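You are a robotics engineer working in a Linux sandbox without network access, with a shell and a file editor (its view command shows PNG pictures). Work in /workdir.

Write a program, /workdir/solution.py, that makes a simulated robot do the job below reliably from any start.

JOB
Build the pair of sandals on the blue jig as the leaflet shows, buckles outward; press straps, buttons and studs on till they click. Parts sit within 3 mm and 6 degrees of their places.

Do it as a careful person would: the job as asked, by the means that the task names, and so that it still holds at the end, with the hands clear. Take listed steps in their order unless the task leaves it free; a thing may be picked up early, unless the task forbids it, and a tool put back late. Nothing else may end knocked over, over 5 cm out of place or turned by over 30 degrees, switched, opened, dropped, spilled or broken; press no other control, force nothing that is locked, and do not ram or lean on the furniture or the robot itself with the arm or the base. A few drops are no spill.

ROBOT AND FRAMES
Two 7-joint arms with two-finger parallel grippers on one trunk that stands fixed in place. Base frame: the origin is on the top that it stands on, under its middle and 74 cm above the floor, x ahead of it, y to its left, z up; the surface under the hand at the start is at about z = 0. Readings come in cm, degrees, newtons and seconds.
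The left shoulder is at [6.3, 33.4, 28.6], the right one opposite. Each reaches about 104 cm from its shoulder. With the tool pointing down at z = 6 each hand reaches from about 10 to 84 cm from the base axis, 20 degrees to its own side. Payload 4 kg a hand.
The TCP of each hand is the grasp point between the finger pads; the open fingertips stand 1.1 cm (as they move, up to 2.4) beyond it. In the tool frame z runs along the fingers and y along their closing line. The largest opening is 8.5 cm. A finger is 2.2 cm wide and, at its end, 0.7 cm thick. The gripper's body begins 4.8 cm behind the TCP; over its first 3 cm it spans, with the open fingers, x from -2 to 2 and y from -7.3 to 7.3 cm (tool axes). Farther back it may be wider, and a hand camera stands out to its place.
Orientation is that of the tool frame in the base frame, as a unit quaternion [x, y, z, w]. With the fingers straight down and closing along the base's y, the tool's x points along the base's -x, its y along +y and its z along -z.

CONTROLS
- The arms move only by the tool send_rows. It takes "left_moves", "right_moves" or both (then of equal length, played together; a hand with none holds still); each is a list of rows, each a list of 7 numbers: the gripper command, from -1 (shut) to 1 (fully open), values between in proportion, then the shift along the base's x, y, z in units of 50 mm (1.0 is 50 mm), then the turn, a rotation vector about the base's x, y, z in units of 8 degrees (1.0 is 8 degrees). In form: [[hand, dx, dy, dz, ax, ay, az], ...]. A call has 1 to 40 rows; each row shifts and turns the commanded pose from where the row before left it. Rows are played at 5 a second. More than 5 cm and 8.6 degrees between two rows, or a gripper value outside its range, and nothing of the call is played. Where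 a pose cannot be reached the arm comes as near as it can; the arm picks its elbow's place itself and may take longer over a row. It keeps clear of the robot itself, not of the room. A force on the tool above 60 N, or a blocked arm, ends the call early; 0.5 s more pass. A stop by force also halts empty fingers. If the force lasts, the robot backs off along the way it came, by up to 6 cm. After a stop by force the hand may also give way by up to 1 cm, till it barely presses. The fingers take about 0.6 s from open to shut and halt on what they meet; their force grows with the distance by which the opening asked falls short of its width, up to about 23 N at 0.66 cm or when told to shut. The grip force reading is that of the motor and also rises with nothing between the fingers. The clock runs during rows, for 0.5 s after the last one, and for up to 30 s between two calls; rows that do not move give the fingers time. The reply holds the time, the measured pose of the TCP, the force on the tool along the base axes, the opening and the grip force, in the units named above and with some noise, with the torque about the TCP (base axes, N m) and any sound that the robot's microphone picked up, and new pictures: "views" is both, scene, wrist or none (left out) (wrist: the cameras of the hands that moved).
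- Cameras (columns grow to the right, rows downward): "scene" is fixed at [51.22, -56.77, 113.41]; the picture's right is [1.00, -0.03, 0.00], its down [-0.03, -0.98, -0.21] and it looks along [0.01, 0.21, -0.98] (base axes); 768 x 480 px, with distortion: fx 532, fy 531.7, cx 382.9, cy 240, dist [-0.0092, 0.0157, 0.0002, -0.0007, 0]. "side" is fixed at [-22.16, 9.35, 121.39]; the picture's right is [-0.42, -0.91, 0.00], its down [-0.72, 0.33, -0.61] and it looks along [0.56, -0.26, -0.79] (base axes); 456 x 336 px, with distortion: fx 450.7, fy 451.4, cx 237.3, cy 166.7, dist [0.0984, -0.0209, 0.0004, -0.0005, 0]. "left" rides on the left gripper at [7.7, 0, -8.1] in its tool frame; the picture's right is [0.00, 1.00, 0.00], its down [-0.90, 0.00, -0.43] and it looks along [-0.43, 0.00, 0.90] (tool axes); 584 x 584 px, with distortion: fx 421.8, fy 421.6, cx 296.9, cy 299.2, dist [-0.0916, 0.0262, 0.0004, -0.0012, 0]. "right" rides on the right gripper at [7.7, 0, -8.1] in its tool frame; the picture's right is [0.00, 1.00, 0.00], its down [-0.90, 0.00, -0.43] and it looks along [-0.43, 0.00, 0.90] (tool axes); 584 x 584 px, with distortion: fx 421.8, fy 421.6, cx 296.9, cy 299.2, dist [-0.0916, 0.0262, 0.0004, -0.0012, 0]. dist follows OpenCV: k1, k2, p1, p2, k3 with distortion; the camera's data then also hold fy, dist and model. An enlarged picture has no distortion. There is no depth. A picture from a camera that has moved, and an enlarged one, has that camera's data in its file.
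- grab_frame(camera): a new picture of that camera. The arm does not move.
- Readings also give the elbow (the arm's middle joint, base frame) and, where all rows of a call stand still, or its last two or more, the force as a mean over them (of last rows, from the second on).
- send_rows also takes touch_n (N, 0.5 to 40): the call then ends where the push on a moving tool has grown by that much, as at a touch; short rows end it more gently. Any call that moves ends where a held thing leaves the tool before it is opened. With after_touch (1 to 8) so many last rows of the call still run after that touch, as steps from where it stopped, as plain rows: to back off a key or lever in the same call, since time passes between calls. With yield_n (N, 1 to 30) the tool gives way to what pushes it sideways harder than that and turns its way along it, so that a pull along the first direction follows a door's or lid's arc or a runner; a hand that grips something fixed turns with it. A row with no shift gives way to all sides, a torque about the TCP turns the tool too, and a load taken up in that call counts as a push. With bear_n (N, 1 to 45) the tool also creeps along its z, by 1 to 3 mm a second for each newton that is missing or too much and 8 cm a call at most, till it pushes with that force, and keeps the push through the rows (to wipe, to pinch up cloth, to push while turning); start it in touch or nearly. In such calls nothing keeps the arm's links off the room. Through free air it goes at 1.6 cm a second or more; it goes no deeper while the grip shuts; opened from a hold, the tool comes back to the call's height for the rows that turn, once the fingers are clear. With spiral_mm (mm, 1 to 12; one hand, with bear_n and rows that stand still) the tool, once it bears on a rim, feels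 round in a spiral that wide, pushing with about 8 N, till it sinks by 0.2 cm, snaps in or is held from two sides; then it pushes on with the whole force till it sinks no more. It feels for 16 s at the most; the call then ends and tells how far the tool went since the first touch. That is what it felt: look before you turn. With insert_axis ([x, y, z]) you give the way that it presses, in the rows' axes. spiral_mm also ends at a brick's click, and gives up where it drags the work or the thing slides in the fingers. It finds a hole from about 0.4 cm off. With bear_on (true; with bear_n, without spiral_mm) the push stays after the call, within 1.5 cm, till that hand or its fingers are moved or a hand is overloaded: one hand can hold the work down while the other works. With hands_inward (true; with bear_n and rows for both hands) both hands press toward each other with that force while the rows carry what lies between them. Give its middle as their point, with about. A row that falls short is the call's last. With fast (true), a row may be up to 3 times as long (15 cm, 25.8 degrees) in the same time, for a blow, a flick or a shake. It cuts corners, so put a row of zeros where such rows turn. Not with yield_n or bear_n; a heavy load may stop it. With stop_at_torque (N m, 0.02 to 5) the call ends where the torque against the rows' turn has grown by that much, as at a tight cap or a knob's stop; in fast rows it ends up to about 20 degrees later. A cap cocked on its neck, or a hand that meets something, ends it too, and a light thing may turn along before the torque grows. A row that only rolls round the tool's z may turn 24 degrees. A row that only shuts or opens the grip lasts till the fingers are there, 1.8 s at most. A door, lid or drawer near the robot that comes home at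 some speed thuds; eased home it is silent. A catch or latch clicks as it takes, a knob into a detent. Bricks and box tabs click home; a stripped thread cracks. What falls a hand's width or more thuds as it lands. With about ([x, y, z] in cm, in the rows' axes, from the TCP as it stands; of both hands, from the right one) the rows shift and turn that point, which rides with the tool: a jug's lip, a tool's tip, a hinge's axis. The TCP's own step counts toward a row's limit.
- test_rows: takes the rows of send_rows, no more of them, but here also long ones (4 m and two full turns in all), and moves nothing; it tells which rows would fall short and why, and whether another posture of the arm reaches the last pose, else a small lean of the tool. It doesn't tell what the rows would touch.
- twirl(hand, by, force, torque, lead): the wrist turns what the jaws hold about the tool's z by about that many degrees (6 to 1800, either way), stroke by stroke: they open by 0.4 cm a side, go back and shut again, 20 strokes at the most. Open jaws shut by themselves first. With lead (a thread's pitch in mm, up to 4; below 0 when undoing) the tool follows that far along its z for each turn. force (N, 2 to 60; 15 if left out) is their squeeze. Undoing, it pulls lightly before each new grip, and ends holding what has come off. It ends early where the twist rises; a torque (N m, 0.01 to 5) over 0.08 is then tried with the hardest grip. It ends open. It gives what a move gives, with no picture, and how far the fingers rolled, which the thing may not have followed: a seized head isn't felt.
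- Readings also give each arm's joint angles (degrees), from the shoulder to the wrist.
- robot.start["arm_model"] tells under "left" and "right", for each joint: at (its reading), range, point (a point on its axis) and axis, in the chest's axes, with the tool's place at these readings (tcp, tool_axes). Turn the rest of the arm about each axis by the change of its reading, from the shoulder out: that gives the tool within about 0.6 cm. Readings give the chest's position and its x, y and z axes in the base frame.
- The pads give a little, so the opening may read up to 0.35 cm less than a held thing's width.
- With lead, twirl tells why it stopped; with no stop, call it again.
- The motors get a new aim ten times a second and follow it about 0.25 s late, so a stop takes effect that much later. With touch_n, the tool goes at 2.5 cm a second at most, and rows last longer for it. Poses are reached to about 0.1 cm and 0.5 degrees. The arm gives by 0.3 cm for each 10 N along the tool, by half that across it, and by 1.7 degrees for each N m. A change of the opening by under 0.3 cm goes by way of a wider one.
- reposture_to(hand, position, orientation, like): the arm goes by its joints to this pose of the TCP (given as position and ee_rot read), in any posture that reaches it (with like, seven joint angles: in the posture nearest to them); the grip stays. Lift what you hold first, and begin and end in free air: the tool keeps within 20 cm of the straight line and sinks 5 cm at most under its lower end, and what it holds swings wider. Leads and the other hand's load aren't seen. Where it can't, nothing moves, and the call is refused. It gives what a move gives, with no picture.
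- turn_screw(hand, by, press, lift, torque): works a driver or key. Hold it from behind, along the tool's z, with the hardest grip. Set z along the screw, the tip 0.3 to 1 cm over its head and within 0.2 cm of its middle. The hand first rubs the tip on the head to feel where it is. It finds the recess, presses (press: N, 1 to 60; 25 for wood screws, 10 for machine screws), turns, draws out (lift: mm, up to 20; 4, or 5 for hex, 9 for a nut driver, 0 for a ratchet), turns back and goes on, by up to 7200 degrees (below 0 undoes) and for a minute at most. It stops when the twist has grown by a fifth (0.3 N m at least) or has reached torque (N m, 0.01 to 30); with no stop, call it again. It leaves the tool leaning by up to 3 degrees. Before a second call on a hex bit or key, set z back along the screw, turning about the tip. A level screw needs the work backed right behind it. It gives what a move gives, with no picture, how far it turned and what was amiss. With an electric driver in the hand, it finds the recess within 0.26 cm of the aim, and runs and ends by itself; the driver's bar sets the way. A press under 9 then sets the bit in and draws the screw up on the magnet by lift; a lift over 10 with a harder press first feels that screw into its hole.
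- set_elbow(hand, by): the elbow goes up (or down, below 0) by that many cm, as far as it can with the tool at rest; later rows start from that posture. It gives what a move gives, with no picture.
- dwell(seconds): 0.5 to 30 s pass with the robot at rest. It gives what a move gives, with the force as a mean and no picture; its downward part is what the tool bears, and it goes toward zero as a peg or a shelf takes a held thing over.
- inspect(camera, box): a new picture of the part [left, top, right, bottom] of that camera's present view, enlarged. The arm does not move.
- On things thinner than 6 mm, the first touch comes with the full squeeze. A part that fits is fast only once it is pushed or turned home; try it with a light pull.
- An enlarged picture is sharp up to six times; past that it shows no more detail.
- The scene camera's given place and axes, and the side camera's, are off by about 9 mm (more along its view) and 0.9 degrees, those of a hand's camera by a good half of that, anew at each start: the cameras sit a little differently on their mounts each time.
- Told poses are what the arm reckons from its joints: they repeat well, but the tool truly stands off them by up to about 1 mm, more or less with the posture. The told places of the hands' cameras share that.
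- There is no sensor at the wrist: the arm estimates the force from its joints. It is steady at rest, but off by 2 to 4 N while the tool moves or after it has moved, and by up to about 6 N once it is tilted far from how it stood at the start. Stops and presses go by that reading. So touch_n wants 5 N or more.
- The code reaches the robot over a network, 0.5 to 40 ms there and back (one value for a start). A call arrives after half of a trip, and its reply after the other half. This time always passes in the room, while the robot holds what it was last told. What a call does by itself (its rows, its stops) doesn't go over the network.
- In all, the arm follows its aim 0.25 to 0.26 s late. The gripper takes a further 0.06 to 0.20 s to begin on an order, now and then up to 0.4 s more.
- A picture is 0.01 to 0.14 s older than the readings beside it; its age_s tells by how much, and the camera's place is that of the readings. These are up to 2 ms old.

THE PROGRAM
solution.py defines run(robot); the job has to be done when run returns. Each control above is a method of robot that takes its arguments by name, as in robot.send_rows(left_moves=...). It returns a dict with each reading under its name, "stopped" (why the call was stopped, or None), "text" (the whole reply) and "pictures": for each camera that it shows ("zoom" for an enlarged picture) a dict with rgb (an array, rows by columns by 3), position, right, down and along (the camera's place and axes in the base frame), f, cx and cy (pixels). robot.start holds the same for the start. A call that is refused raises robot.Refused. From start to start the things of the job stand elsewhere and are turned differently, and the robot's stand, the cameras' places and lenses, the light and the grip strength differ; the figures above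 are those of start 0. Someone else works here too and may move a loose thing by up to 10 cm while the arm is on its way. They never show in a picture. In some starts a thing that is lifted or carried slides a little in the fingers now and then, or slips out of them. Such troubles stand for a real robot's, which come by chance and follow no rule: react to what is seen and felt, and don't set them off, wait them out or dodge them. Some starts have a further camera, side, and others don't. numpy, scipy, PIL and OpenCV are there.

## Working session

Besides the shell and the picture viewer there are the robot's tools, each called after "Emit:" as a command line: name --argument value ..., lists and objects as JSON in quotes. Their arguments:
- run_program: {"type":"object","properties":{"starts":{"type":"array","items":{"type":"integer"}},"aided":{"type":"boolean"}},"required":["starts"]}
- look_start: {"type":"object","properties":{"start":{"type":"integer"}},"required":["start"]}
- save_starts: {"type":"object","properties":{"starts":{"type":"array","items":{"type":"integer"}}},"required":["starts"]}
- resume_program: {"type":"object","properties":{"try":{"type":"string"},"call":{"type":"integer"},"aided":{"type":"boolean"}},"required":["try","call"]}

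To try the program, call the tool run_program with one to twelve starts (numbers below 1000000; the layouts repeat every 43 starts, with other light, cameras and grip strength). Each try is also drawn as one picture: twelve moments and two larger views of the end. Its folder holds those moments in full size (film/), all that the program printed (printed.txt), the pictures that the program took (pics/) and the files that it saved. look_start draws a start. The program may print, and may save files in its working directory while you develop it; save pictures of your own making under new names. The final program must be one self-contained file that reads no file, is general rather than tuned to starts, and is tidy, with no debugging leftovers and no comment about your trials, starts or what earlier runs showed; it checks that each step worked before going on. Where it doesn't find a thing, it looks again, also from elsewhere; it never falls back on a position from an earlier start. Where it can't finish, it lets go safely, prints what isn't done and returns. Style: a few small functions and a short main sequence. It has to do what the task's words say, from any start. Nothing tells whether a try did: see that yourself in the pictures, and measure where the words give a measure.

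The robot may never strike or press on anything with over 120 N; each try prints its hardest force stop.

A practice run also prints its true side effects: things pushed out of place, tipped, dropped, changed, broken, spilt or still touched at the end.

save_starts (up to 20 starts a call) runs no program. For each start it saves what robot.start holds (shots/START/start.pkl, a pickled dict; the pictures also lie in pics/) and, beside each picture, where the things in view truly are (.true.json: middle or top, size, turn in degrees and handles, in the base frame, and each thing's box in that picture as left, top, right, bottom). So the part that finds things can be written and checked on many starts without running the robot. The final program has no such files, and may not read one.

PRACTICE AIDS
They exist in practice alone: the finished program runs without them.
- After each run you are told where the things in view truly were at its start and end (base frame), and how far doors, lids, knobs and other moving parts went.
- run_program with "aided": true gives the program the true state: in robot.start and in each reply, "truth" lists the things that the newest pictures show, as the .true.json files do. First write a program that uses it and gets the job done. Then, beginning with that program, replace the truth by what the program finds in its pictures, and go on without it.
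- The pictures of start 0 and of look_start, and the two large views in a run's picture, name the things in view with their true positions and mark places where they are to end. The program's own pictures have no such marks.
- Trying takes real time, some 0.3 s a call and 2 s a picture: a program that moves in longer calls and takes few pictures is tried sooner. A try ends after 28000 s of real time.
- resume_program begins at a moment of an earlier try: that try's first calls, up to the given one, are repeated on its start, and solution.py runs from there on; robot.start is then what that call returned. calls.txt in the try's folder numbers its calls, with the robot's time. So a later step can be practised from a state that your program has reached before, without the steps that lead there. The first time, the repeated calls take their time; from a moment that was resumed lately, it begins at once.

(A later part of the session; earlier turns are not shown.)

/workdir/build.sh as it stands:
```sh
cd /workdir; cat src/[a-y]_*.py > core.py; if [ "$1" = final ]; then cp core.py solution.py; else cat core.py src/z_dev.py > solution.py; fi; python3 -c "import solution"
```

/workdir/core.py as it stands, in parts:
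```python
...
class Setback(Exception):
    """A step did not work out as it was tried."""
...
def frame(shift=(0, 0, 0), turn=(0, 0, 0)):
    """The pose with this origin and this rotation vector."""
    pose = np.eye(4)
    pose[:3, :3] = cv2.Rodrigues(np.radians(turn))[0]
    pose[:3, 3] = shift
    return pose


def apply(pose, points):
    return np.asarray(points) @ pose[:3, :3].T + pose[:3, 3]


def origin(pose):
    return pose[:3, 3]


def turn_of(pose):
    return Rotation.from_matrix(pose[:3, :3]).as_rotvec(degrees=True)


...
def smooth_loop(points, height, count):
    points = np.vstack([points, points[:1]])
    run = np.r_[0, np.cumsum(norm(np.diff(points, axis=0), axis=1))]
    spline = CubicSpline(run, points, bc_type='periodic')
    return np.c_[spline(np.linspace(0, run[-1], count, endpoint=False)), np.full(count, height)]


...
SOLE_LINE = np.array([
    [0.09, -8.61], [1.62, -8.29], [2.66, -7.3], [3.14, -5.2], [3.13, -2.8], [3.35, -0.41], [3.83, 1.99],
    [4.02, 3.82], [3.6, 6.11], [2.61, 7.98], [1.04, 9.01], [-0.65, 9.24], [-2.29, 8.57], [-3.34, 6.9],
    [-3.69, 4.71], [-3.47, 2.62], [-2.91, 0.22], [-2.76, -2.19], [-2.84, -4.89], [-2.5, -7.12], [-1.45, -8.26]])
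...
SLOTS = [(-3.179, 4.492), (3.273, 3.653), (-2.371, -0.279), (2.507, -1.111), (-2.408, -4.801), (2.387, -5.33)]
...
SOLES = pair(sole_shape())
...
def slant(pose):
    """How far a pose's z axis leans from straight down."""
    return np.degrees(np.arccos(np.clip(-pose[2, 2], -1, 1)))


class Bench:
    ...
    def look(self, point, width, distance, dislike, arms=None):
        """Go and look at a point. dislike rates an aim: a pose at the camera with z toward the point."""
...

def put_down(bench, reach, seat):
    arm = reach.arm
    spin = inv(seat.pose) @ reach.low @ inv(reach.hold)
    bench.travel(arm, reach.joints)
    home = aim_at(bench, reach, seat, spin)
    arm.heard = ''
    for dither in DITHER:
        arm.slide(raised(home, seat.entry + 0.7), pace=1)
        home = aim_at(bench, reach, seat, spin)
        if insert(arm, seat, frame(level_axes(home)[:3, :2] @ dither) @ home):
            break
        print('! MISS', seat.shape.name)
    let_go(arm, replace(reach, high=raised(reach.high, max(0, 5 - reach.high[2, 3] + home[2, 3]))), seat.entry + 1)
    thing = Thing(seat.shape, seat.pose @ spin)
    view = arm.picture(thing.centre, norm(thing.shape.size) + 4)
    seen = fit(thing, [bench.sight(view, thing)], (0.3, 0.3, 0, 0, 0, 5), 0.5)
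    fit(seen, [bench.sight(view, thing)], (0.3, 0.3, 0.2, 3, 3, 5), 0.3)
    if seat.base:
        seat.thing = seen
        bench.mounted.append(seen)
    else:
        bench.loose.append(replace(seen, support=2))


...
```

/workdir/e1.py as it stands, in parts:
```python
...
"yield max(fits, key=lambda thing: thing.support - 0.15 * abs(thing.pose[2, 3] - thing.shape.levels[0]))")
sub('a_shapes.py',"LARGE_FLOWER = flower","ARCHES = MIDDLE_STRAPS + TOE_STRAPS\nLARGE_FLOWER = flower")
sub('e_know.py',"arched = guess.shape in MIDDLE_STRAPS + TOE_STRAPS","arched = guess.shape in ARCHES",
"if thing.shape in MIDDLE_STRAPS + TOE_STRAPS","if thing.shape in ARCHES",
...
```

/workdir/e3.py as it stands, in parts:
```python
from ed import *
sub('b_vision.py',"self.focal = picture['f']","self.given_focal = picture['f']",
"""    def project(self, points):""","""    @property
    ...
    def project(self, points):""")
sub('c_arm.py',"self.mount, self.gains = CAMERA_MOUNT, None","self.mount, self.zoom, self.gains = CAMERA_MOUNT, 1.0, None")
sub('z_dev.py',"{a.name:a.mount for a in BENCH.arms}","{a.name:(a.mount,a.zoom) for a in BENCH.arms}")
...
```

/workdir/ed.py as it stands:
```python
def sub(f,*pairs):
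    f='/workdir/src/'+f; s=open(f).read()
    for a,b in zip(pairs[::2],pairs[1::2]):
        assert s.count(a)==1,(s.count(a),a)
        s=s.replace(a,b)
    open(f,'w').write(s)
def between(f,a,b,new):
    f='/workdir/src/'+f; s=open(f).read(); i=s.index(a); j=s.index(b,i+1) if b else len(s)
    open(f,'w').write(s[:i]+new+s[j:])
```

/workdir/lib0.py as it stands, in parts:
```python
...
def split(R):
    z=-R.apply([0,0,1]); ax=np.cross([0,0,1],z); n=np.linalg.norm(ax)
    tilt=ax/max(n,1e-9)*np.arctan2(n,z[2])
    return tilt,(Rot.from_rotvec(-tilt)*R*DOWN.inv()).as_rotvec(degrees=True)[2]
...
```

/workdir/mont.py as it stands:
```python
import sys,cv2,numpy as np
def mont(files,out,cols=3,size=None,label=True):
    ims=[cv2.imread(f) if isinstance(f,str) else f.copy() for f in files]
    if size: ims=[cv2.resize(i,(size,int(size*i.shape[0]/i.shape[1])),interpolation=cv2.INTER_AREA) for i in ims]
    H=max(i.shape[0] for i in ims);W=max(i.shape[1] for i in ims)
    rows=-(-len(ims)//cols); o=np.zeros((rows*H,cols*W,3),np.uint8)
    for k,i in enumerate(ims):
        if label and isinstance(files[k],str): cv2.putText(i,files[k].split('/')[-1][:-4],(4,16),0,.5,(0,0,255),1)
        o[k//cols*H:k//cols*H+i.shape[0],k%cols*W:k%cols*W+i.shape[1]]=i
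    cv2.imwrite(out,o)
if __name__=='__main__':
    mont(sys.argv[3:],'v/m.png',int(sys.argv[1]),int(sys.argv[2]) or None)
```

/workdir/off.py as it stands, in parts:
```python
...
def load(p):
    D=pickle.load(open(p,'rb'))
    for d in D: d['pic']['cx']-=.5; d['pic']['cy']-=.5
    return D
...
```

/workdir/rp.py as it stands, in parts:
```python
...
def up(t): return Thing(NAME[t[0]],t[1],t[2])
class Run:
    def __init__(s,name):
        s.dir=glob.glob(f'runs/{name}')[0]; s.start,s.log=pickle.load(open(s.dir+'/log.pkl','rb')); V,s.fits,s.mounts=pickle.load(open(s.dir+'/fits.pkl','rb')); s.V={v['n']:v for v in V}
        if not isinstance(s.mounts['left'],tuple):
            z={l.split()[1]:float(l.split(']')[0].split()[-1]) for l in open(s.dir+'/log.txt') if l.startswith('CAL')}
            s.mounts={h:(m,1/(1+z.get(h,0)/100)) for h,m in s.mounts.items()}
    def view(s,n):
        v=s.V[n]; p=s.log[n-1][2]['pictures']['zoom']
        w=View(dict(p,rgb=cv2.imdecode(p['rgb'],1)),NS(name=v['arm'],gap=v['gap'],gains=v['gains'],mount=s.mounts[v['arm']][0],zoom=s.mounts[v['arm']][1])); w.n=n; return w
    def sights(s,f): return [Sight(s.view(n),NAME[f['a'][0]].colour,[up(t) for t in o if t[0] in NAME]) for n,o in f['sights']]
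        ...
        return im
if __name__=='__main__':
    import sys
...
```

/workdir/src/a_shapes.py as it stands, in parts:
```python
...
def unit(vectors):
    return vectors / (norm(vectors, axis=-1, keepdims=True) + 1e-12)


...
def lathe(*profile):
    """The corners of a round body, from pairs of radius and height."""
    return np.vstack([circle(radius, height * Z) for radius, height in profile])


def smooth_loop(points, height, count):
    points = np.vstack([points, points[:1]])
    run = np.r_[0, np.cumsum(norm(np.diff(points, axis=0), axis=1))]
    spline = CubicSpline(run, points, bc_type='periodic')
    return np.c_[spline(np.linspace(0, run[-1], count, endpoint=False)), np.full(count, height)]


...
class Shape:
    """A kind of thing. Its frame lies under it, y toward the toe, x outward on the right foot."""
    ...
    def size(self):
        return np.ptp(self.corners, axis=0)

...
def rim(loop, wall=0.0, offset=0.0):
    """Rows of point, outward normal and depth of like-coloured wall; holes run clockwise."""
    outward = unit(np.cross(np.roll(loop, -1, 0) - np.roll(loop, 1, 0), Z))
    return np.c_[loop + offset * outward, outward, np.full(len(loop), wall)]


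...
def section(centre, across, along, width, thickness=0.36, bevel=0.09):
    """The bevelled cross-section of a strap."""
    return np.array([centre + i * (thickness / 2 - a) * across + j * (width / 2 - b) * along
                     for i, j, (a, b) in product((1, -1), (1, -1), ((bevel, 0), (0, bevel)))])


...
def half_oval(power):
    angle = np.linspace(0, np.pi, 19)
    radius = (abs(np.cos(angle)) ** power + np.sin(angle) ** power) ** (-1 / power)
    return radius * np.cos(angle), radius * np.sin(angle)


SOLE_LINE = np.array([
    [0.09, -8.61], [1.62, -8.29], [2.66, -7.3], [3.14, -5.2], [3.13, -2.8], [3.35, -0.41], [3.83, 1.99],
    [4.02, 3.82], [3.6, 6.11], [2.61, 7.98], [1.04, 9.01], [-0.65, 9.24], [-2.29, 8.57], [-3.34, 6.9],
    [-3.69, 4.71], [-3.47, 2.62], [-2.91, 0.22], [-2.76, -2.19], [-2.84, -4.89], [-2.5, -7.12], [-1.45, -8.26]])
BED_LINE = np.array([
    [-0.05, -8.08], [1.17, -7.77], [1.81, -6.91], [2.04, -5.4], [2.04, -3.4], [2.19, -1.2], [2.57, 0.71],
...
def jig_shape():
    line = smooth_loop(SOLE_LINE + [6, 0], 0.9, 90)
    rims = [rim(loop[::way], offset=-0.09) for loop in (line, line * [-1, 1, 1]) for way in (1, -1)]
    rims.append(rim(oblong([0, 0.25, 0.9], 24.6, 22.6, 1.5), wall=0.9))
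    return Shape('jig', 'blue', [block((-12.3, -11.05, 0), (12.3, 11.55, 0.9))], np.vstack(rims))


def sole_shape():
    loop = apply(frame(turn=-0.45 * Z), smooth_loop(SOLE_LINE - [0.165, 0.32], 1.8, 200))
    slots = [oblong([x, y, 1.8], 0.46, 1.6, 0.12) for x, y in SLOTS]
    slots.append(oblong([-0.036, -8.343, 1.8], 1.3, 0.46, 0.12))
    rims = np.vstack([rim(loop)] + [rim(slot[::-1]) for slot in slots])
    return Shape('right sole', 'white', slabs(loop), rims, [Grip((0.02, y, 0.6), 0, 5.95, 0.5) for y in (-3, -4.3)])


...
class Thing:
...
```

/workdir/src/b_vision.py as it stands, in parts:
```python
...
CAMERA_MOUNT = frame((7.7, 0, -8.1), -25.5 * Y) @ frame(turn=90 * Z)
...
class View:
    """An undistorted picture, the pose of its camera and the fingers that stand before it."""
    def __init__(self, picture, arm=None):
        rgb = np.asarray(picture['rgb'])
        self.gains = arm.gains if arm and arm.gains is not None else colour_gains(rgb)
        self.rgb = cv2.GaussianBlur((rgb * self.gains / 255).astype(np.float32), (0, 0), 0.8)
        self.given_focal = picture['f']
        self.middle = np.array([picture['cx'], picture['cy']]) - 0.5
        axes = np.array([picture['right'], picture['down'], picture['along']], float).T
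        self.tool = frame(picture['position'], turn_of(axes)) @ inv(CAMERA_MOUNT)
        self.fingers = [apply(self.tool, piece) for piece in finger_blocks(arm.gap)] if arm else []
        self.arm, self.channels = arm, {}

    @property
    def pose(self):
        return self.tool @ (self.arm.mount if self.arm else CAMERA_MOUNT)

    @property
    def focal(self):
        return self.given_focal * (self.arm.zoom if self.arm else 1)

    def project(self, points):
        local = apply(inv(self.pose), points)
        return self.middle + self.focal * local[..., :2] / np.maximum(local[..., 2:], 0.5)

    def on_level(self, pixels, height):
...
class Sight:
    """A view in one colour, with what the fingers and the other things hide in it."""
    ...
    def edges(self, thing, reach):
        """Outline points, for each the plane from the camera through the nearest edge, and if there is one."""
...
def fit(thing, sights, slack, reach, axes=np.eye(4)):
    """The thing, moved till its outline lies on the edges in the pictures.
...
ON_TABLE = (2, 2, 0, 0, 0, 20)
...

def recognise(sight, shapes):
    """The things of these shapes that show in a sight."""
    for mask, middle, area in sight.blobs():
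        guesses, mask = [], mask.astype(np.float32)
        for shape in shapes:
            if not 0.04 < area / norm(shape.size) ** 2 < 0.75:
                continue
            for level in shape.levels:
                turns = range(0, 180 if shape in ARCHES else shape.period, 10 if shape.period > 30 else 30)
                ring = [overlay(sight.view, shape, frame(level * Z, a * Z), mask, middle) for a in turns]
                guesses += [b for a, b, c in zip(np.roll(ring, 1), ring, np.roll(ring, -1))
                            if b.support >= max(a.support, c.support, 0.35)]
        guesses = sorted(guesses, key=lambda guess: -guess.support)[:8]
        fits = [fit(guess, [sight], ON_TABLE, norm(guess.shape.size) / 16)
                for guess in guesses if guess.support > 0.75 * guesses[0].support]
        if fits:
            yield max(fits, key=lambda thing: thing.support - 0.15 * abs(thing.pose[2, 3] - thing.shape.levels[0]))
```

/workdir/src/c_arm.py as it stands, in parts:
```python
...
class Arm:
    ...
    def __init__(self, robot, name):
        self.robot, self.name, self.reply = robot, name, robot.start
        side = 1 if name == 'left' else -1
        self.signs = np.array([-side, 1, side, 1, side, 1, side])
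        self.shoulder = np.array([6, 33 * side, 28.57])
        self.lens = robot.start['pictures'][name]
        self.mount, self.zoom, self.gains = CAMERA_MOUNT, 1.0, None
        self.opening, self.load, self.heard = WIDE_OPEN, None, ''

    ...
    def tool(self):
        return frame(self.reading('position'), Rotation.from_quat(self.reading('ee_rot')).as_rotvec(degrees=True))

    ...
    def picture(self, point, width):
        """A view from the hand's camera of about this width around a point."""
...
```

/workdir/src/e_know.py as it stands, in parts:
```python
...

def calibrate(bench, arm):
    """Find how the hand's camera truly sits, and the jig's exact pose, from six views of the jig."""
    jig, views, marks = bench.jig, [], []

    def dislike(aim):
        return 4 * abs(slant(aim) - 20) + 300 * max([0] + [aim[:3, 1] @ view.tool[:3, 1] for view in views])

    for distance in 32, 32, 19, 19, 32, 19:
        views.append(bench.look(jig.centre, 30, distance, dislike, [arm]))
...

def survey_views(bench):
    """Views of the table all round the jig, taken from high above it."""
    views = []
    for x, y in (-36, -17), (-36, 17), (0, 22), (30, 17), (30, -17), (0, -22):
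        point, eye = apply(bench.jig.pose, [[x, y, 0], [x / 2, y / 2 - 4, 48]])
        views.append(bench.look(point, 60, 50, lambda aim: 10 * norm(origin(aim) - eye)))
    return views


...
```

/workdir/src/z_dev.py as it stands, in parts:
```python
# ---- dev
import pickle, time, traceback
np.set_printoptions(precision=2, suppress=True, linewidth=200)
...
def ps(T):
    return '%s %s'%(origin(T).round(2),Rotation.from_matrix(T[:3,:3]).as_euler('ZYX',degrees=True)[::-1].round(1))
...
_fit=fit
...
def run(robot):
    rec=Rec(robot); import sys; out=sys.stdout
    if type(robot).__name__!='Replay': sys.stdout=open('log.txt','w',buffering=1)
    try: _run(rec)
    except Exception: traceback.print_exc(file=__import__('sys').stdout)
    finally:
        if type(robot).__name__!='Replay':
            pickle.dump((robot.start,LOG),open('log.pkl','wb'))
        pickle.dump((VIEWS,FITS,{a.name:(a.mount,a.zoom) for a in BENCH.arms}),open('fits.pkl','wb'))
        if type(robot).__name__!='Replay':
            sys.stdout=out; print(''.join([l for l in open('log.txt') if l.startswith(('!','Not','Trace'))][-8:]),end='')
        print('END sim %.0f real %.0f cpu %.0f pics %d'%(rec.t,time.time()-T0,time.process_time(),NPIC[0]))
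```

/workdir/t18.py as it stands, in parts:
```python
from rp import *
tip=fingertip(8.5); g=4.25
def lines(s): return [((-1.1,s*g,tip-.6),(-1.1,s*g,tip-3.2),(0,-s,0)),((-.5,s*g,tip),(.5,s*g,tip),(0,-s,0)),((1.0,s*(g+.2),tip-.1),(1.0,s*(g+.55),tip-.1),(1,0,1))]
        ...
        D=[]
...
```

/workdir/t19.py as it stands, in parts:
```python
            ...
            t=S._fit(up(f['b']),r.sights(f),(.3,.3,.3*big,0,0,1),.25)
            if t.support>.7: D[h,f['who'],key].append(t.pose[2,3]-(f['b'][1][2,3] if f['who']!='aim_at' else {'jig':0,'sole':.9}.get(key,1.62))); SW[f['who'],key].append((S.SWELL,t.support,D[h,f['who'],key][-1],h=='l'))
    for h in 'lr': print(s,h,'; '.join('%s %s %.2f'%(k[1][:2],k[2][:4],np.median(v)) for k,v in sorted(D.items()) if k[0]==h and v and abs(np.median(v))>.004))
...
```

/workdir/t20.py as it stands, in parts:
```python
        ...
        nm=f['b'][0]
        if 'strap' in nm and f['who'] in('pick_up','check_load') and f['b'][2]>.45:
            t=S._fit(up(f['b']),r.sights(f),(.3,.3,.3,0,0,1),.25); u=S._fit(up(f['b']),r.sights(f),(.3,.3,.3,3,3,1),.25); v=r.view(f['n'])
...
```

```bash
cd /workdir && cat > e4.py <<'E'
from ed import *
sub('b_vision.py',"self.given_focal = picture['f']","self.focal = picture['f']",
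"""    @property
    def focal(self):
        return self.given_focal * (self.arm.zoom if self.arm else 1)

""","",
"self.tool = frame(picture['position'], turn_of(axes)) @ inv(CAMERA_MOUNT)",
"self.tool = frame(np.add(picture['position'], arm.offset if arm else 0), turn_of(axes)) @ inv(CAMERA_MOUNT)")
sub('c_arm.py',"self.mount, self.zoom, self.gains = CAMERA_MOUNT, 1.0, None","""self.offset = origin(self.tool) - origin(View(self.lens).tool)
        self.mount, self.gains = CAMERA_MOUNT, None""")
sub('z_dev.py',"(a.mount,a.zoom)","a.mount")
between('e_know.py',"def calibrate(","def survey_views",'''def jig_views(bench, arm):
    """Views of the jig from near and far, each with the hand turned another way."""
    views = []

    def dislike(aim):
        return 4 * abs(slant(aim) - 20) + 300 * max([0] + [aim[:3, 1] @ view.tool[:3, 1] for view in views])

    for distance in 32, 32, 19, 19, 32, 19:
        views.append(bench.look(bench.jig.centre, 30, distance, dislike, [arm]))
    return views


def calibrate(arm, jig, views):
    """Find how the hand's camera truly sits, and the jig's exact pose."""
    marks = []
    for view in views:
        sight = Sight(view, 'blue')
        seen = fit(fit(jig, [sight], (2, 2, 1, 0, 0, 3), 2.0), [sight], (1, 1, 1, 2, 2, 2), 0.4)
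        points, planes, found = sight.edges(seen, 0.1)
        if seen.support > 0.25:
            marks.append((view.tool, apply(inv(seen.pose), points[found]), planes[found] @ view.pose[:3, :3]))
    if len(marks) < 3:
        raise Setback(f'the {arm.name} camera cannot make out the jig')

    def poses(x):
        return CAMERA_MOUNT @ frame(x[:3], x[3:6]), jig.pose @ frame((*x[6:8], 0), x[8] * Z)

    def misses(x):
        mount, pose = poses(x)
        off = [(apply(inv(tool @ mount) @ pose, points) * planes).sum(1) for tool, points, planes in marks]
        return np.r_[np.concatenate(off), 0.02 * x]

    arm.mount, jig.pose = poses(least_squares(misses, np.zeros(9)).x)


''')
sub('e_know.py',"calibrate(bench, arm)","calibrate(arm, bench.jig, jig_views(bench, arm))")
s=open('rp.py').read()
i=s.index("        if not isinstance(s.mounts"); j=s.index("    def view(")
s=s[:i]+"""        s.off={h:np.array(s.start[h+'_position'])-origin(View(s.start['pictures'][h]).tool) for h in s.mounts}
        if os.path.exists(s.dir+'/m2.pkl'): s.mounts=pickle.load(open(s.dir+'/m2.pkl','rb'))
"""+s[j:]
s=s.replace("mount=s.mounts[v['arm']][0],zoom=s.mounts[v['arm']][1]","mount=s.mounts[v['arm']],offset=s.off[v['arm']]").replace("import pickle,","import os,pickle,")
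open('rp.py','w').write(s)
E
python3 e4.py; sh build.sh; cat > t22.py <<'E'
from rp import *
S.fit=S._fit
for s in (0,1,3,4,6,7):
    r=Run('012_start%d'%s); F=[f for f in r.fits if f['who']=='calibrate']; ns=sorted({f['n'] for f in F}); jig=up(F[0]['a']); jig.pose[2,3]=0; out={}
    for part in ns[:6],ns[6:]:
        vs=[r.view(n) for n in part]; arm=vs[0].arm; p0=jig.pose
        calibrate(arm,jig,vs); out[arm.name]=arm.mount
        print(s,arm.name[0],r.off[arm.name],S.ps(inv(r.mounts[arm.name])@arm.mount),'jig',S.ps(inv(p0)@jig.pose) if len(out)>1 else '')
    pickle.dump(out,open(r.dir+'/m2.pkl','wb'))
E
python3 t22.py; python3 t18.py 2>/dev/null | sed 's/\[.*sd/sd/'; sed -i "s/(f\['b'\]\[1\]\[2,3\] if f\['who'\]!='aim_at'/(f['b'][1][2,3] if f['who']!='aim_at'/" t19.py; python3 t19.py | head -12
```

```text
0 r [ 0.03 -0.    0.01] [ 0.02 -0.03 -0.01] [-0. -0. -0.] jig 
0 l [-0.02  0.07 -0.11] [ 0.04 -0.04 -0.  ] [-0.  -0.1  0. ] jig [ 0.04 -0.05 -0.  ] [ 0.   0.  -0.2]
1 r [ 0.03 -0.   -0.01] [ 0.    0.   -0.03] [ 0. -0.  0.] jig 
1 l [-0.04  0.08 -0.13] [ 0.01 -0.01 -0.02] [-0. -0.  0.] jig [ 0.    0.02 -0.  ] [ 0.   0.  -0.1]
3 r [-0.02  0.05  0.03] [ 0.   -0.   -0.02] [-0.  0.  0.] jig 
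3 l [-0.   -0.03 -0.15] [ 0.    0.   -0.04] [ 0. -0.  0.] jig [ 0.03 -0.08  0.  ] [0.  0.  0.3]
4 r [ 0.01 -0.08  0.02] [ 0.01 -0.01 -0.08] [ 0. -0. -0.] jig 
4 l [ 0.04  0.04 -0.12] [ 0.02  0.01 -0.09] [ 0. -0. -0.] jig [-0.07  0.    0.  ] [0.  0.  0.8]
6 l [ 0.09  0.04 -0.13] [ 0.08 -0.04  0.04] [ 0.  -0.2  0.3] jig 
6 r [ 0.02 -0.05  0.01] [ 0.04 -0.03 -0.06] [-0.  -0.1  0.1] jig [0.   0.05 0.  ] [ 0.   0.  -0.1]
7 r [-0.02  0.01 -0.01] [-0.02 -0.08  0.05] [-0.1  0.  -0. ] jig 
7 l [ 0.05 -0.02 -0.12] [-0.05 -0.02 -0.03] [-0.   0.1 -0. ] jig [-0.05 -0.01 -0.  ] [0.  0.  0.1]
0 r sd 0.055 shift [ 0.08  0.02 -0.06]
0 l sd 0.057 shift [ 0.07  0.05 -0.13]
1 r sd 0.039 shift [ 0.    0.06 -0.1 ]
1 l sd 0.044 shift [-0.05 -0.01 -0.11]
3 r sd 0.031 shift [-0.01 -0.06 -0.02]
3 l sd 0.057 shift [ 0.08  0.01 -0.1 ]
4 r sd 0.06 shift [ 0.01 -0.01 -0.1 ]
4 l sd 0.021 shift [-0.03 -0.02 -0.06]
6 l sd 0.057 shift [ 0.04 -0.01 -0.14]
6 r sd 0.038 shift [ 0.04 -0.04 -0.08]
7 r sd 0.047 shift [ 0.14  0.   -0.12]
7 l sd 0.038 shift [ 0.08 -0.04 -0.1 ]
0 l ai sole 0.06; ch foot -0.06; ch heel 0.04; pi foot 0.06; pi heel 0.09
0 r ai jig 0.02; ai midd 0.08; ai sole 0.04; ai toe  0.13; ch foot 0.12; ch heel 0.06; ch midd 0.01; ch sole -0.12; ch toe  0.08; pi foot 0.07; pi heel 0.11; pi midd 0.04; pi sole -0.08; pi toe  0.07
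1 l ai sole 0.11; ch toe  -0.02; pi midd 0.06; pi toe  -0.04
1 r ai jig -0.02; ai midd 0.11; ai sole 0.10; ai toe  0.07; ch foot 0.08; ch heel 0.08; ch midd 0.04; ch sole -0.14; ch toe  0.11; pi foot 0.05; pi heel 0.12; pi midd 0.09; pi sole -0.08; pi toe  0.09
3 l ai jig 0.01; ai sole 0.11; ch foot -0.08; ch heel -0.11; ch midd -0.08; ch sole -0.26; pi foot 0.04; pi heel 0.05; pi midd 0.07; pi sole -0.07
3 r ai midd 0.17; ai sole 0.05; ai toe  0.10; ch foot 0.10; ch heel 0.03; ch midd 0.03; ch sole -0.07; ch toe  0.09; pi foot 0.09; pi heel 0.10; pi midd 0.13; pi sole -0.05; pi toe  0.11
4 l ai jig 0.03; ai sole 0.06; ch foot -0.08; ch midd -0.06; ch sole -0.19; pi foot 0.07; pi midd 0.13; pi sole -0.07
4 r ai jig -0.01; ai midd 0.10; ai sole 0.07; ai toe  0.23; ch foot 0.06; ch heel 0.02; ch midd 0.05; ch sole -0.09; ch toe  0.07; pi foot 0.05; pi heel 0.07; pi midd 0.11; pi sole -0.08; pi toe  0.10
6 l ai jig -0.07; ai sole 0.11; ch heel -0.09; ch midd -0.07; ch sole -0.25; ch toe  -0.05; pi heel 0.13; pi midd 0.09; pi sole -0.05; pi toe  0.10
6 r ai midd 0.06; ai sole 0.01; ai toe  0.18; ch foot 0.09; ch heel 0.05; ch toe  0.06; pi foot 0.07; pi heel 0.13; pi toe  0.46
7 l ai jig -0.05; ai midd 0.20; ai sole 0.11; ch foot -0.11; ch sole -0.22; pi foot 0.02; pi sole -0.09
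7 r ai jig 0.03; ai midd 0.14; ai sole 0.01; ai toe  0.18; ch foot 0.01; ch heel 0.08; ch midd 0.01; ch sole -0.10; ch toe  0.05; pi foot 0.06; pi heel 0.11; pi midd 0.07; pi sole -0.03; pi toe  0.05
```

```bash
cd /workdir && cat > t23.py <<'E'
from rp import *
from scipy.spatial import cKDTree
import sys
rows=[];nv=0;grp={}
sh=SOLES[1]; rims=sh.rims; tree=cKDTree(rims[:,:2]); NO=200
cent=np.array(SLOTS+[tuple(rims[-30:,:2].mean(0))]) if len(SLOTS)==6 else np.array(SLOTS)
K=len(SOLE_LINE)
ctl=apply(frame(turn=-0.45*Z),np.c_[SOLE_LINE-[.165,.32],np.zeros(K)])[:,:2]; ci=cKDTree(rims[:NO,:2]).query(ctl)[1]
B=CubicSpline(np.r_[ci,NO],np.vstack([np.eye(K),np.eye(K)[:1]]),bc_type='periodic')(np.arange(NO))
P=K+14+8
for name in sys.argv[1:]:
    r=Run(name); last=None
    for f in r.fits:
        nm=f['b'][0]
        if 'sole' not in nm or f['b'][2]<.55 or f['who']=='recognise' and f['n']<40: continue
        v=r.view(f['n']); key=(nm,tuple(origin(v.tool).round(0)))
        if last and last[0]==nm and norm(np.subtract(key[1],last[1]))<2: continue
        last=key; si=r.sights(f)[0]; t=up(f['b'])
        if f['who']=='check_load':
            if name<'015': t.pose=frame(r.off[v.arm.name])@t.pose
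        else: t.pose=frame([*t.pose[:2,3],.9*(t.pose[2,3]>.5)],turn_of(t.pose)[2]*Z)
        t=S._fit(t,[si],(.3,.3,0,0,0,1),.3)
        if t.support<.65: continue
        pts,pl,fo=si.edges(t,.12); pts,pl=pts[fo],pl[fo]; mis=((pts-origin(v.pose))*pl).sum(1)
        m=np.array([-1 if 'left' in nm else 1,1,1]); q=apply(inv(t.pose),pts)*m; g=pl@t.pose[:3,:3]*m; idx=tree.query(q[:,:2])[1]; o=rims[idx,3:6]; go=(g*o).sum(1)
        wall=((apply(inv(t.pose),origin(v.pose))*m-q)*o).sum(1)>0
        out=idx<NO; A=np.zeros((len(q),P)); A[out,:K]=B[idx[out]]*go[out,None]
        sl=cdist(q[:,:2],cent).argmin(1); ii=np.nonzero(~out)[0]; A[ii,K+2*sl[ii]]=g[ii,0]; A[ii,K+2*sl[ii]+1]=g[ii,1]
        longside=(abs(o[:,0])>.7)^(sl==6)
        A[:,-8:]=np.c_[out*~wall*g[:,2],out*wall*g[:,2],out*wall*go,~out*g[:,2],~out*longside*go,~out*~longside*go,~out*wall,0*go]
        rows.append((A,np.c_[g[:,:2],np.radians(q[:,0]*g[:,1]-q[:,1]*g[:,0]),g[:,2]],mis,out))
x=np.zeros(P); W=[np.ones(len(r[2])) for r in rows]
for it in range(5):
    H=np.eye(P)*3; b=np.zeros(P)
    for (A,V,m,_),w in zip(rows,W):
        N=inv(V.T*w@V+np.diag([1e-3,1e-3,1e-3,30])); C=A.T*w@V
        H+=A.T*w@A-C@N@C.T; b-=A.T*w@m-C@N@(V.T*w@m)
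    x=np.linalg.solve(H,b); R=[];R0=[]
    for k,(A,V,m,_) in enumerate(rows):
        w=W[k]; N=inv(V.T*w@V+np.diag([1e-3,1e-3,1e-3,30])); e=m+A@x; e=e-V@N@(V.T*w@e); W[k]=1/(1+(e/.02)**2); R.append(e); R0.append(m)
np.set_printoptions(precision=3)
print(len(rows),'med',np.median(abs(np.concatenate(R0))),np.median(abs(np.concatenate(R))))
print('outline',x[:K]); print('slots',x[K:K+14].reshape(7,2).T); print('z far, z near, off near, z slot, w/2, l/2, slotwall',x[-8:-1])
print(np.round(ctl+x[:K,None]*rims[ci,3:5],2).tolist()); print(np.round(cent+x[K:K+14].reshape(7,2),3).tolist())
E
time python3 t23.py 012_start{0,1,3,4,6,7}
```

```text
157 med 0.019075440080221995 0.012101317860353102
outline [ 0.094  0.105  0.078  0.043  0.038  0.025  0.012  0.019  0.047  0.063  0.103  0.093  0.098  0.058  0.028  0.016  0.01  -0.003 -0.014  0.037  0.092]
slots [[-0.048 -0.013 -0.033 -0.008 -0.02   0.002  0.001]
 [ 0.031  0.036  0.006  0.013 -0.022 -0.016 -0.04 ]]
z far, z near, off near, z slot, w/2, l/2, slotwall [-0.157  0.081  0.013 -0.096  0.004  0.005 -0.01 ]
[[-0.15, -9.02], [1.43, -8.72], [2.5, -7.68], [2.97, -5.54], [2.98, -3.14], [3.2, -0.76], [3.69, 1.64], [3.9, 3.47], [3.52, 5.78], [2.55, 7.68], [0.98, 8.78], [-0.75, 9.02], [-2.45, 8.34], [-3.51, 6.63], [-3.85, 4.42], [-3.63, 2.33], [-3.09, -0.08], [-2.94, -2.49], [-3.03, -5.19], [-2.76, -7.44], [-1.73, -8.65]]
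[[-3.227, 4.523], [3.26, 3.689], [-2.404, -0.273], [2.499, -1.098], [-2.428, -4.823], [2.389, -5.346], [-0.035, -8.383]]
real	0m7.523s
user	0m7.441s
sys	0m0.351s
```

```bash
cd /workdir && cat > t24.py <<'E'
import re,glob,sys,numpy as np
from collections import defaultdict
D=defaultdict(list)
for fn in sorted(sum([glob.glob('runs/%s/log.txt'%a) for a in sys.argv[1:]],[])):
    z0=None;st=0
    for l in open(fn):
        if l.startswith('PLAN'): nm=re.sub('left |right |yellow |green ','',l[5:l.index(' [')]); st=1 if 'home' in l else 0; z0=None
        m=re.search(r'send . p\[(.*?)\] F\[(.*?)\] gap (\S+)',l)
        if m:
            z=float(m[1].split()[2]); g=float(m[3]); F=float(m[2].split()[2])
            if z0 is not None and g>g0+.5: D[nm,'release'].append('%.2f'%(z-z0)); z0=None; st=0
            if z0 is not None and 'snap' in l: D[nm,'snap'].append('%.2f/%d'%(z-z0,F))
        if st==1 and 'check_load' in l: z0=z; g0=g; st=2
        if z0 is not None and 'seat err' in l: D[nm,'touch'].append('%.2f'%(z-z0))
for k,v in sorted(D.items()): print(*k,*sorted(v)[::1+len(v)//24])
E
python3 t24.py '012*'
```

```text
button release 5.57 6.93 6.97 7.03 7.05 7.06 7.12 7.14 7.29
button snap 6.98/29 7.10/17 7.13/1 7.16/4 7.19/0 7.20/0 7.24/4 7.81/2 8.06/2
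button touch 6.33 6.85 6.90 6.92 6.98 7.08 7.08 7.13 7.16 7.18 7.19 7.20 7.24 7.33 7.40 7.47 7.48 7.81 7.82 8.04 8.06
footbed release 0.74 0.88 0.91 0.94 0.95 1.02 1.02 1.03 1.10 1.45 1.52 1.53 8.79
footbed touch 0.98 1.03 1.03 1.11 1.46 1.52 1.52 1.53 1.53 1.53 1.54 1.57 1.59 1.65 1.97
heel cushion release 2.09 2.15 2.19 2.21 2.23 2.24 2.31 2.47 2.49 2.58 2.63 2.64
heel cushion touch 2.10 2.20 2.21 2.21 2.23 2.23 2.31 2.59 2.60 2.62 2.62 2.64 3.01
heel strap release 1.14 1.18 1.35 1.43 1.53 1.55 1.58 1.59 1.59 1.60 1.62
heel strap snap 1.14/24 1.57/25 1.58/1 1.58/17 1.58/24 1.60/12 1.60/4 1.61/5 1.62/18 1.62/2 1.65/2
heel strap touch 1.58 1.60 1.61 1.62 1.65 1.67 1.68 1.69 1.70 1.71 2.40 2.55 2.67 2.69 2.69 2.70
large flower release 4.27 4.30 4.30 4.32 4.32 4.40 4.41 4.43 4.49
large flower snap 4.44/2
large flower touch 4.37 4.42 4.43 4.44 4.44 4.45 4.49 4.49 4.52 6.08
middle strap release 1.38 1.38 1.42 1.45 1.48 1.49 1.54 1.57 1.57 1.58 10.81 2.83
middle strap snap 1.37/26 1.39/3 1.43/30 1.49/7 1.57/2 1.57/22 1.58/15 1.58/28 1.58/5 1.60/4
middle strap touch 1.57 1.60 1.68 1.73 1.80 2.68 2.69 2.70 2.71 2.77 2.80 2.82 2.82
small flower release 4.80 4.82 4.89 4.93 4.97 5.18 6.51
small flower touch 4.90 4.94 4.94 4.98 5.00 5.19 6.09 6.09 6.09 6.61
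sole release 0.84 0.86 0.90 0.94 0.98 0.99 1.01 1.03 1.09 1.10 1.34 1.53 10.52
sole touch 0.98 0.98 0.99 1.01 1.01 1.03 1.05 1.10 1.10 1.11 1.39 1.57
stud release 6.34 7.09 7.16 7.17 7.58 7.58 7.61 7.61 7.63 7.63 7.63
stud snap 7.05/20 7.59/2 7.64/2 7.64/3 7.64/4 7.64/5 7.65/1 7.65/4 7.66/1 7.69/4 7.69/6 8.28/2
stud touch 7.50 7.55 7.58 7.59 7.64 7.64 7.65 7.66 7.69 8.26 8.28 8.32
toe strap release 1.42 1.42 1.43 1.49 1.50 1.53 1.54 1.55 2.67
toe strap snap 1.31/20 1.31/23 1.42/26 1.48/17 1.48/18 1.52/30 1.54/7 1.62/4
toe strap touch 1.62 1.65 1.67 1.69 2.59 2.61 2.62 2.64 2.65 2.66 2.67 2.68 2.68 2.70 2.72
```

```bash
cd /workdir && cat > e5.py <<'E'
from ed import *
sub('a_shapes.py',"[6, 0], 0.9, 90)","[6, 0], 1.0, 90)","[0, 0.25, 0.9], 24.6, 22.6, 1.5), wall=0.9","[0, 0.25, 1.0], 24.6, 22.6, 1.5), wall=1.0","(12.3, 11.55, 0.9)","(12.3, 11.55, 1.0)",
"0.32], 1.8, 200","0.32], 1.7, 200","[x, y, 1.8]","[x, y, 1.7]","-8.343, 1.8]","-8.343, 1.7]")
E
python3 e5.py; sh build.sh; python3 t22.py >/dev/null; sed -i 's/,.9\*(t.pose/,1.0*(t.pose/' t23.py; python3 t23.py 012_start{0,1,3,4,6,7}
cat > t25.py <<'E'
from rp import *
from scipy.spatial import cKDTree
S.fit=S._fit
# shared jig model + per-arm mount
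K=len(SOLE_LINE); line=smooth_loop(SOLE_LINE+[6,0],1,90); ci=cKDTree(line[:,:2]).query(SOLE_LINE+[6,0])[1]
B=CubicSpline(np.r_[ci,90],np.vstack([np.eye(K),np.eye(K)[:1]]),bc_type='periodic')(np.arange(90)); nrm=rim(line)[:,3:6]; tree=cKDTree(line[:,:2])
P=K+7; H=np.eye(P)*.5; b=np.zeros(P); sets=[]
for s in (0,1,3,4,6,7):
    r=Run('012_start%d'%s); F=[f for f in r.fits if f['who']=='calibrate']; ns=sorted({f['n'] for f in F}); jig=up(F[0]['a']); jig.pose[2,3]=0
    for part in ns[:6],ns[6:]:
        vs=[r.view(n) for n in part]; si=[Sight(v,'blue') for v in vs]; j=S.fit(S.fit(jig,si,ON_TABLE,1.5),si,ON_TABLE,.3); AA=[];VV=[];MM=[]
        for v,sg in zip(vs,si):
            pts,pl,fo=sg.edges(j,.14); pts,pl=pts[fo],pl[fo]; m=((pts-origin(v.pose))*pl).sum(1); q=apply(inv(j.pose),pts); g=pl@j.pose[:3,:3]
            sx=np.c_[np.sign(q[:,0]),np.ones((len(q),2))]; d,i=tree.query((q*sx)[:,:2]); L=d<.3; A=np.zeros((len(q),P)); A[L,:K]=(B[i]*(g*sx*nrm[i]).sum(1)[:,None])[L]
            c=apply(inv(v.pose),pts); pc=pl@v.pose[:3,:3]
            A[:,K:]=np.c_[L,~L*g[:,0]*sx[:,0],~L*g[:,1]*np.sign(q[:,1]),L*g[:,2]*0,~L*(q[:,2]>.5)*g[:,2],~L*(q[:,2]<.5)*g[:,2],c[:,2]*pc[:,2]/100]
            AA.append(A); MM.append(m); VV.append(np.c_[-pc,-np.radians(np.cross(c,pc)),g[:,:2],np.radians(np.cross(q,g))[:,2]])
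        sets.append((np.vstack(AA),np.vstack(VV),np.concatenate(MM)))
W=[1/(1+(m/.06)**2) for _,_,m in sets]
for it in range(4):
    H=np.eye(P)*.05; b=np.zeros(P)
    for (A,V,m),w in zip(sets,W):
        N=inv(V.T*w@V+np.eye(9)*4e-4); C=A.T*w@V; H+=A.T*w@A-C@N@C.T; b-=A.T*w@m-C@N@(V.T*w@m)
    x=np.linalg.solve(H,b); R=[]
    for k,(A,V,m) in enumerate(sets):
        w=W[k]; e=m+A@x; u=inv(V.T*w@V+np.eye(9)*4e-4)@(V.T*w@e); e=e-V@u; W[k]=1/(1+(e/.04)**2); R.append(e)
np.set_printoptions(precision=3)
print(np.median(abs(np.concatenate([m for _,_,m in sets]))),np.median(abs(np.concatenate(R))),x[:K],'halfwidth,plate x,y,-,ztop,zbot,zoom',x[K:],u)
print(np.round(SOLE_LINE+x[:K,None]*nrm[ci,:2],2).tolist())
E
python3 t25.py
```

```text
140 med 0.02472245622464575 0.008931894678950145
outline [ 0.095  0.105  0.075  0.038  0.032  0.022  0.006  0.008  0.028  0.05   0.093  0.087  0.092  0.045  0.022  0.013  0.003 -0.012 -0.025  0.029  0.086]
slots [[-0.051 -0.013 -0.036 -0.005 -0.022  0.006  0.004]
 [ 0.029  0.042  0.008  0.017 -0.022 -0.011 -0.039]]
z far, z near, off near, z slot, w/2, l/2, slotwall [-0.019  0.135 -0.017  0.05   0.002  0.002 -0.005]
[[-0.15, -9.02], [1.43, -8.72], [2.5, -7.68], [2.97, -5.54], [2.97, -3.14], [3.2, -0.76], [3.68, 1.64], [3.89, 3.47], [3.51, 5.77], [2.54, 7.67], [0.98, 8.77], [-0.75, 9.01], [-2.45, 8.34], [-3.5, 6.62], [-3.84, 4.42], [-3.63, 2.33], [-3.08, -0.08], [-2.93, -2.49], [-3.02, -5.19], [-2.75, -7.43], [-1.72, -8.64]]
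[[-3.23, 4.521], [3.26, 3.695], [-2.407, -0.271], [2.502, -1.094], [-2.43, -4.823], [2.393, -5.341], [-0.032, -8.382]]
0.031511123177247136 0.014675940683156221 [-0.003  0.012  0.005  0.009  0.008  0.007  0.002  0.011  0.002  0.005  0.007  0.006  0.001 -0.004 -0.001 -0.    -0.001 -0.006 -0.007 -0.003  0.009] halfwidth,plate x,y,-,ztop,zbot,zoom [-0.028  0.024  0.015  0.    -0.137 -0.006  0.255] [ 0.005  0.01  -0.068  0.015  0.005 -0.043 -0.005  0.002  0.038]
[[0.09, -8.61], [1.62, -8.3], [2.66, -7.3], [3.15, -5.2], [3.14, -2.8], [3.36, -0.41], [3.83, 1.99], [4.03, 3.82], [3.6, 6.11], [2.61, 7.98], [1.04, 9.02], [-0.65, 9.25], [-2.29, 8.57], [-3.34, 6.9], [-3.69, 4.71], [-3.47, 2.62], [-2.91, 0.22], [-2.75, -2.19], [-2.83, -4.89], [-2.5, -7.12], [-1.45, -8.27]]
```

```bash
cd /workdir && sed -i 's#c\[:,2\]\*pc\[:,2\]/100#0*c[:,2]#' t25.py && python3 t25.py
```

```text
0.031511123177247136 0.014740428422973517 [-0.024 -0.015 -0.022 -0.013 -0.014 -0.014 -0.019 -0.013 -0.023 -0.022 -0.018 -0.015 -0.008 -0.004  0.004  0.007  0.006  0.002  0.    -0.001 -0.005] halfwidth,plate x,y,-,ztop,zbot,zoom [-0.028 -0.002 -0.008  0.    -0.146 -0.004  0.   ] [ 0.004  0.011 -0.065 -0.001  0.004 -0.026 -0.004  0.002  0.02 ]
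[[0.09, -8.59], [1.61, -8.28], [2.64, -7.29], [3.13, -5.2], [3.12, -2.8], [3.34, -0.41], [3.81, 1.99], [4.01, 3.82], [3.58, 6.1], [2.59, 7.97], [1.03, 8.99], [-0.65, 9.23], [-2.28, 8.56], [-3.34, 6.9], [-3.69, 4.71], [-3.48, 2.62], [-2.92, 0.22], [-2.76, -2.19], [-2.84, -4.89], [-2.5, -7.12], [-1.45, -8.26]]
```

```bash
cd /workdir && cat > e6.py <<'E'
from ed import *
sub('a_shapes.py',"offset=-0.09","offset=-0.118","[0, 0.25, 1.0], 24.6, 22.6, 1.5), wall=1.0","[0, 0.25, 0.86], 24.6, 22.6, 1.5), wall=0.86")
between('a_shapes.py',"SOLE_LINE = np","BED_LINE =",'''SOLE_LINE = np.array([
    [0.09, -8.59], [1.61, -8.28], [2.64, -7.29], [3.13, -5.2], [3.12, -2.8], [3.34, -0.41], [3.81, 1.99],
    [4.01, 3.82], [3.58, 6.1], [2.59, 7.97], [1.03, 8.99], [-0.65, 9.23], [-2.28, 8.56], [-3.34, 6.9],
    [-3.69, 4.71], [-3.48, 2.62], [-2.92, 0.22], [-2.76, -2.19], [-2.84, -4.89], [-2.5, -7.12], [-1.45, -8.26]])
''')
E
python3 e6.py; sh build.sh; python3 t22.py | cut -c22-; python3 t18.py 2>/dev/null | sed 's/\[.*shift//' | tr '\n' ' '; echo; sed -i 's/t.support<.65/t.support<.45/' t23.py; python3 t23.py 012_start{0,1,3,4,6,7}
cat > ref.py <<'E'
from rp import *
from scipy.spatial import cKDTree
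import sys
def views_of(key,runs,whos,per=2):
    out=[]
    for name in runs:
        r=Run(name); cnt={}; prev=None
        for f in r.fits:
            w=f['who']; fresh=prev=='pick_up'; prev=w
            if key not in f['b'][0] or w not in whos or f['b'][2]<.5 or f['n']<45 or w=='check_load' and not fresh: continue
            t=up(f['b']); lv=t.shape.levels[0]
            if w in('aim_at','put_down'): lv=1.6
            if abs(t.pose[2,3]-lv)>.3: continue
            cnt[w]=cnt.get(w,0)+1
            if cnt[w]>per: continue
            t.pose=frame([*t.pose[:2,3],lv],np.degrees(np.arctan2(t.pose[1,0],t.pose[0,0]))*Z)
            si=r.sights(f)[0]; si.view.rgb=si.view.rgb[...,:1]; out.append([t,si,w])
    return out
def refine(make,p,V,its=3,minsup=.5):
    names=list(p); x=np.array([p[k] for k in names],float); x0=x.copy()
    for it in range(its):
        sh=make(**dict(zip(names,x))); pts0=lambda s: s.corners if s.rims is None else s.rims[:,:3]
        J=np.stack([(pts0(make(**dict(zip(names,x+1e-4*e))))-pts0(sh))/1e-4 for e in np.eye(len(x))],2); tree=cKDTree(pts0(sh))
        H=np.eye(len(x))*.02; b=-.02*(x-x0); R=[];SU={}
        for e in V:
            t,si,w=e; left='left' in t.shape.name; m=np.array([-1 if left else 1,1,1]); tl=.5*(w!='pick_up' and w!='recognise')*(sh.size.max()>4)
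            t=S._fit(Thing(sh.mirrored if left else sh,t.pose),[si],(.3,.3,0,0,0,2),.25); e[0]=t; SU.setdefault(w,[]).append((t.support,S.SWELL))
            if t.support<minsup: continue
            pts,pl,fo=si.edges(t,.15); pts,pl=pts[fo],pl[fo]; mis=((pts-origin(si.view.pose))*pl).sum(1); q=apply(inv(t.pose),pts)*m; g=pl@t.pose[:3,:3]*m
            d,i=tree.query(q,2); ww=1/(d+1e-3); ww/=ww.sum(1,keepdims=True); A=np.einsum('nk,nkap,na->np',ww,J[i],g)
            Vn=np.c_[g,np.radians(np.cross(q,g)),np.ones(len(q))]; W=1/(1+((mis+S.SWELL)/.03)**2)/len(q)
            N=inv(Vn.T*W@Vn+np.diag((.01/(np.array([1,1,.04,tl,tl,9,.015])+1e-4))**2)); C=A.T*W@Vn
            H+=A.T*W@A-C@N@C.T; b-=A.T*W@mis-C@N@(Vn.T*W@mis); R.append(mis+S.SWELL)
        x=x+np.linalg.solve(H,b)
        if it in(0,its-1): print(len(R),'res %.4f'%np.mean(np.minimum(abs(np.concatenate(R)),.08)),{k:np.mean(v,0).round(3).tolist() for k,v in SU.items()})
    print({k:round(float(v),3) for k,v in zip(names,x)}); return sh
RUNS=['012_start%d'%s for s in (0,1,3,4,6,7)]
def arch(half,skew,crown,power,sh,bw,th,lw,lh,post,pr,px,py,tt,tw):
    x,z=half_oval(power); x,z=np.r_[1,x,-1],np.r_[lh,sh+(crown-sh)*z,lh]; foot=np.array([half,-skew,0]); path=np.outer(x,foot)+np.outer(z,Z)
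    across=unit(np.cross(np.gradient(path,axis=0),Y)); cuts=[section(p,n,Y,bw,th) for p,n in zip(path,across)]
    so=[np.vstack(p) for p in zip(cuts,cuts[1:])]
    so+=[np.vstack([section(f,X,Y,lw-tw,tt,.04),section(f+.25*Z,X,Y,lw,th),section(f+.5*Z,X,Y,lw,th),section(f+1.3*Z,X,Y,lw,th)]) for f in (foot,-foot)]
    so+=[lathe((.7,crown),(.7,crown+.25))+[px,py,0],lathe((pr,crown+.25),(pr,post-.6),(pr,post-.2),(pr-.07,post))+[px,py,0]]
    return Shape('right','pink',so)
if __name__=='__main__':
  for key,p in (('middle',dict(half=2.44,crown=5.75,post=6.7)),('toe',dict(half=3.23,crown=4.25,post=6.2))):
    refine(arch,dict(p,skew=.42,power=2.66,sh=1.69,bw=1.8,th=.36,lw=1.5,lh=1.3,pr=.25,px=0,py=0,tt=.18,tw=.18),views_of(key,RUNS,('recognise','pick_up','check_load','put_down')),minsup=.4)
E
time python3 ref.py
```

```text
1] [-0.   -0.01  0.06] [ 0.  -0.   0.1] jig 
1] [ 0.01 -0.01  0.06] [-0. -0. -0.] jig [-0.   -0.05  0.  ] [0. 0. 0.]
1] [ 0.   -0.01  0.06] [ 0. -0.  0.] jig 
3] [ 0.01 -0.02  0.06] [-0. -0. -0.] jig [-0.03  0.02  0.  ] [ 0.   0.  -0.1]
3] [ 0.01 -0.01  0.06] [-0.  -0.1  0.1] jig 
5] [ 0.01 -0.    0.06] [ 0. -0.  0.] jig [ 0.01 -0.07  0.  ] [0.  0.  0.5]
2] [0.   0.   0.06] [ 0.  -0.   0.1] jig 
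2] [-0.   -0.01  0.06] [ 0.  0. -0.] jig [-0.06  0.02  0.  ] [0.  0.  0.7]
3] [0.01 0.01 0.06] [ 0.  -0.   0.1] jig 
1] [ 0.01 -0.    0.06] [ 0. -0. -0.] jig [0.01 0.05 0.  ] [ 0.   0.  -0.1]
1] [ 0.   -0.01  0.06] [-0. -0.  0.] jig 
2] [-0.   -0.01  0.06] [-0. -0.  0.] jig [-0.08  0.    0.  ] [0.  0.  0.1]
0 r  [ 0.08 -0.01 -0.09] 0 l  [ 0.03  0.02 -0.07] 1 r  [-0.04  0.01 -0.11] 1 l  [-0.02 -0.02 -0.1 ] 3 r  [-0.01 -0.05 -0.09] 3 l  [ 0.08  0.   -0.15] 4 r  [ 0.04 -0.03 -0.12] 4 l  [-0.03 -0.06 -0.11] 6 l  [ 0.05 -0.02 -0.18] 6 r  [ 0.03 -0.06 -0.12] 7 r  [ 0.1   0.01 -0.17] 7 l  [ 0.05  0.   -0.16] 
163 med 0.020753205682646825 0.009145278278108921
outline [ 0.111  0.113  0.092  0.046  0.037  0.025  0.02   0.011  0.043  0.063  0.108  0.093  0.107  0.05   0.027  0.01  -0.001 -0.008 -0.021  0.034  0.089]
slots [[-0.057 -0.021 -0.041 -0.011 -0.025  0.001  0.001]
 [ 0.026  0.041  0.005  0.016 -0.023 -0.011 -0.038]]
z far, z near, off near, z slot, w/2, l/2, slotwall [-0.063  0.119 -0.005  0.007  0.002  0.001 -0.004]
[[-0.15, -9.02], [1.43, -8.71], [2.49, -7.68], [2.97, -5.55], [2.97, -3.14], [3.19, -0.76], [3.68, 1.64], [3.88, 3.47], [3.5, 5.77], [2.53, 7.67], [0.97, 8.76], [-0.76, 9.01], [-2.45, 8.34], [-3.5, 6.62], [-3.85, 4.42], [-3.64, 2.33], [-3.08, -0.08], [-2.94, -2.49], [-3.03, -5.19], [-2.75, -7.43], [-1.72, -8.65]]
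[[-3.236, 4.518], [3.252, 3.694], [-2.412, -0.274], [2.496, -1.095], [-2.433, -4.824], [2.388, -5.341], [-0.035, -8.381]]
48 res 0.0163 {'recognise': [0.96, 0.007], 'pick_up': [0.983, 0.009], 'check_load': [0.79, -0.006], 'put_down': [0.959, 0.007]}
48 res 0.0113 {'recognise': [0.981, 0.002], 'pick_up': [0.996, 0.003], 'check_load': [0.86, -0.0], 'put_down': [0.989, -0.003]}
{'half': 2.466, 'crown': 5.773, 'post': 6.704, 'skew': 0.404, 'power': 2.677, 'sh': 1.712, 'bw': 1.803, 'th': 0.344, 'lw': 1.474, 'lh': 1.35, 'pr': 0.239, 'px': -0.003, 'py': -0.005, 'tt': 0.193, 'tw': 0.21}
43 res 0.0173 {'recognise': [0.915, 0.015], 'pick_up': [0.931, 0.014], 'check_load': [0.793, 0.01], 'put_down': [0.942, 0.004]}
43 res 0.0137 {'recognise': [0.944, 0.005], 'pick_up': [0.941, 0.004], 'check_load': [0.85, 0.005], 'put_down': [0.986, -0.008]}
{'half': 3.26, 'crown': 4.271, 'post': 6.208, 'skew': 0.404, 'power': 2.624, 'sh': 1.76, 'bw': 1.818, 'th': 0.346, 'lw': 1.48, 'lh': 1.353, 'pr': 0.241, 'px': 0.004, 'py': -0.003, 'tt': 0.186, 'tw': 0.208}
real	0m12.529s
user	0m12.164s
sys	0m0.585s
```

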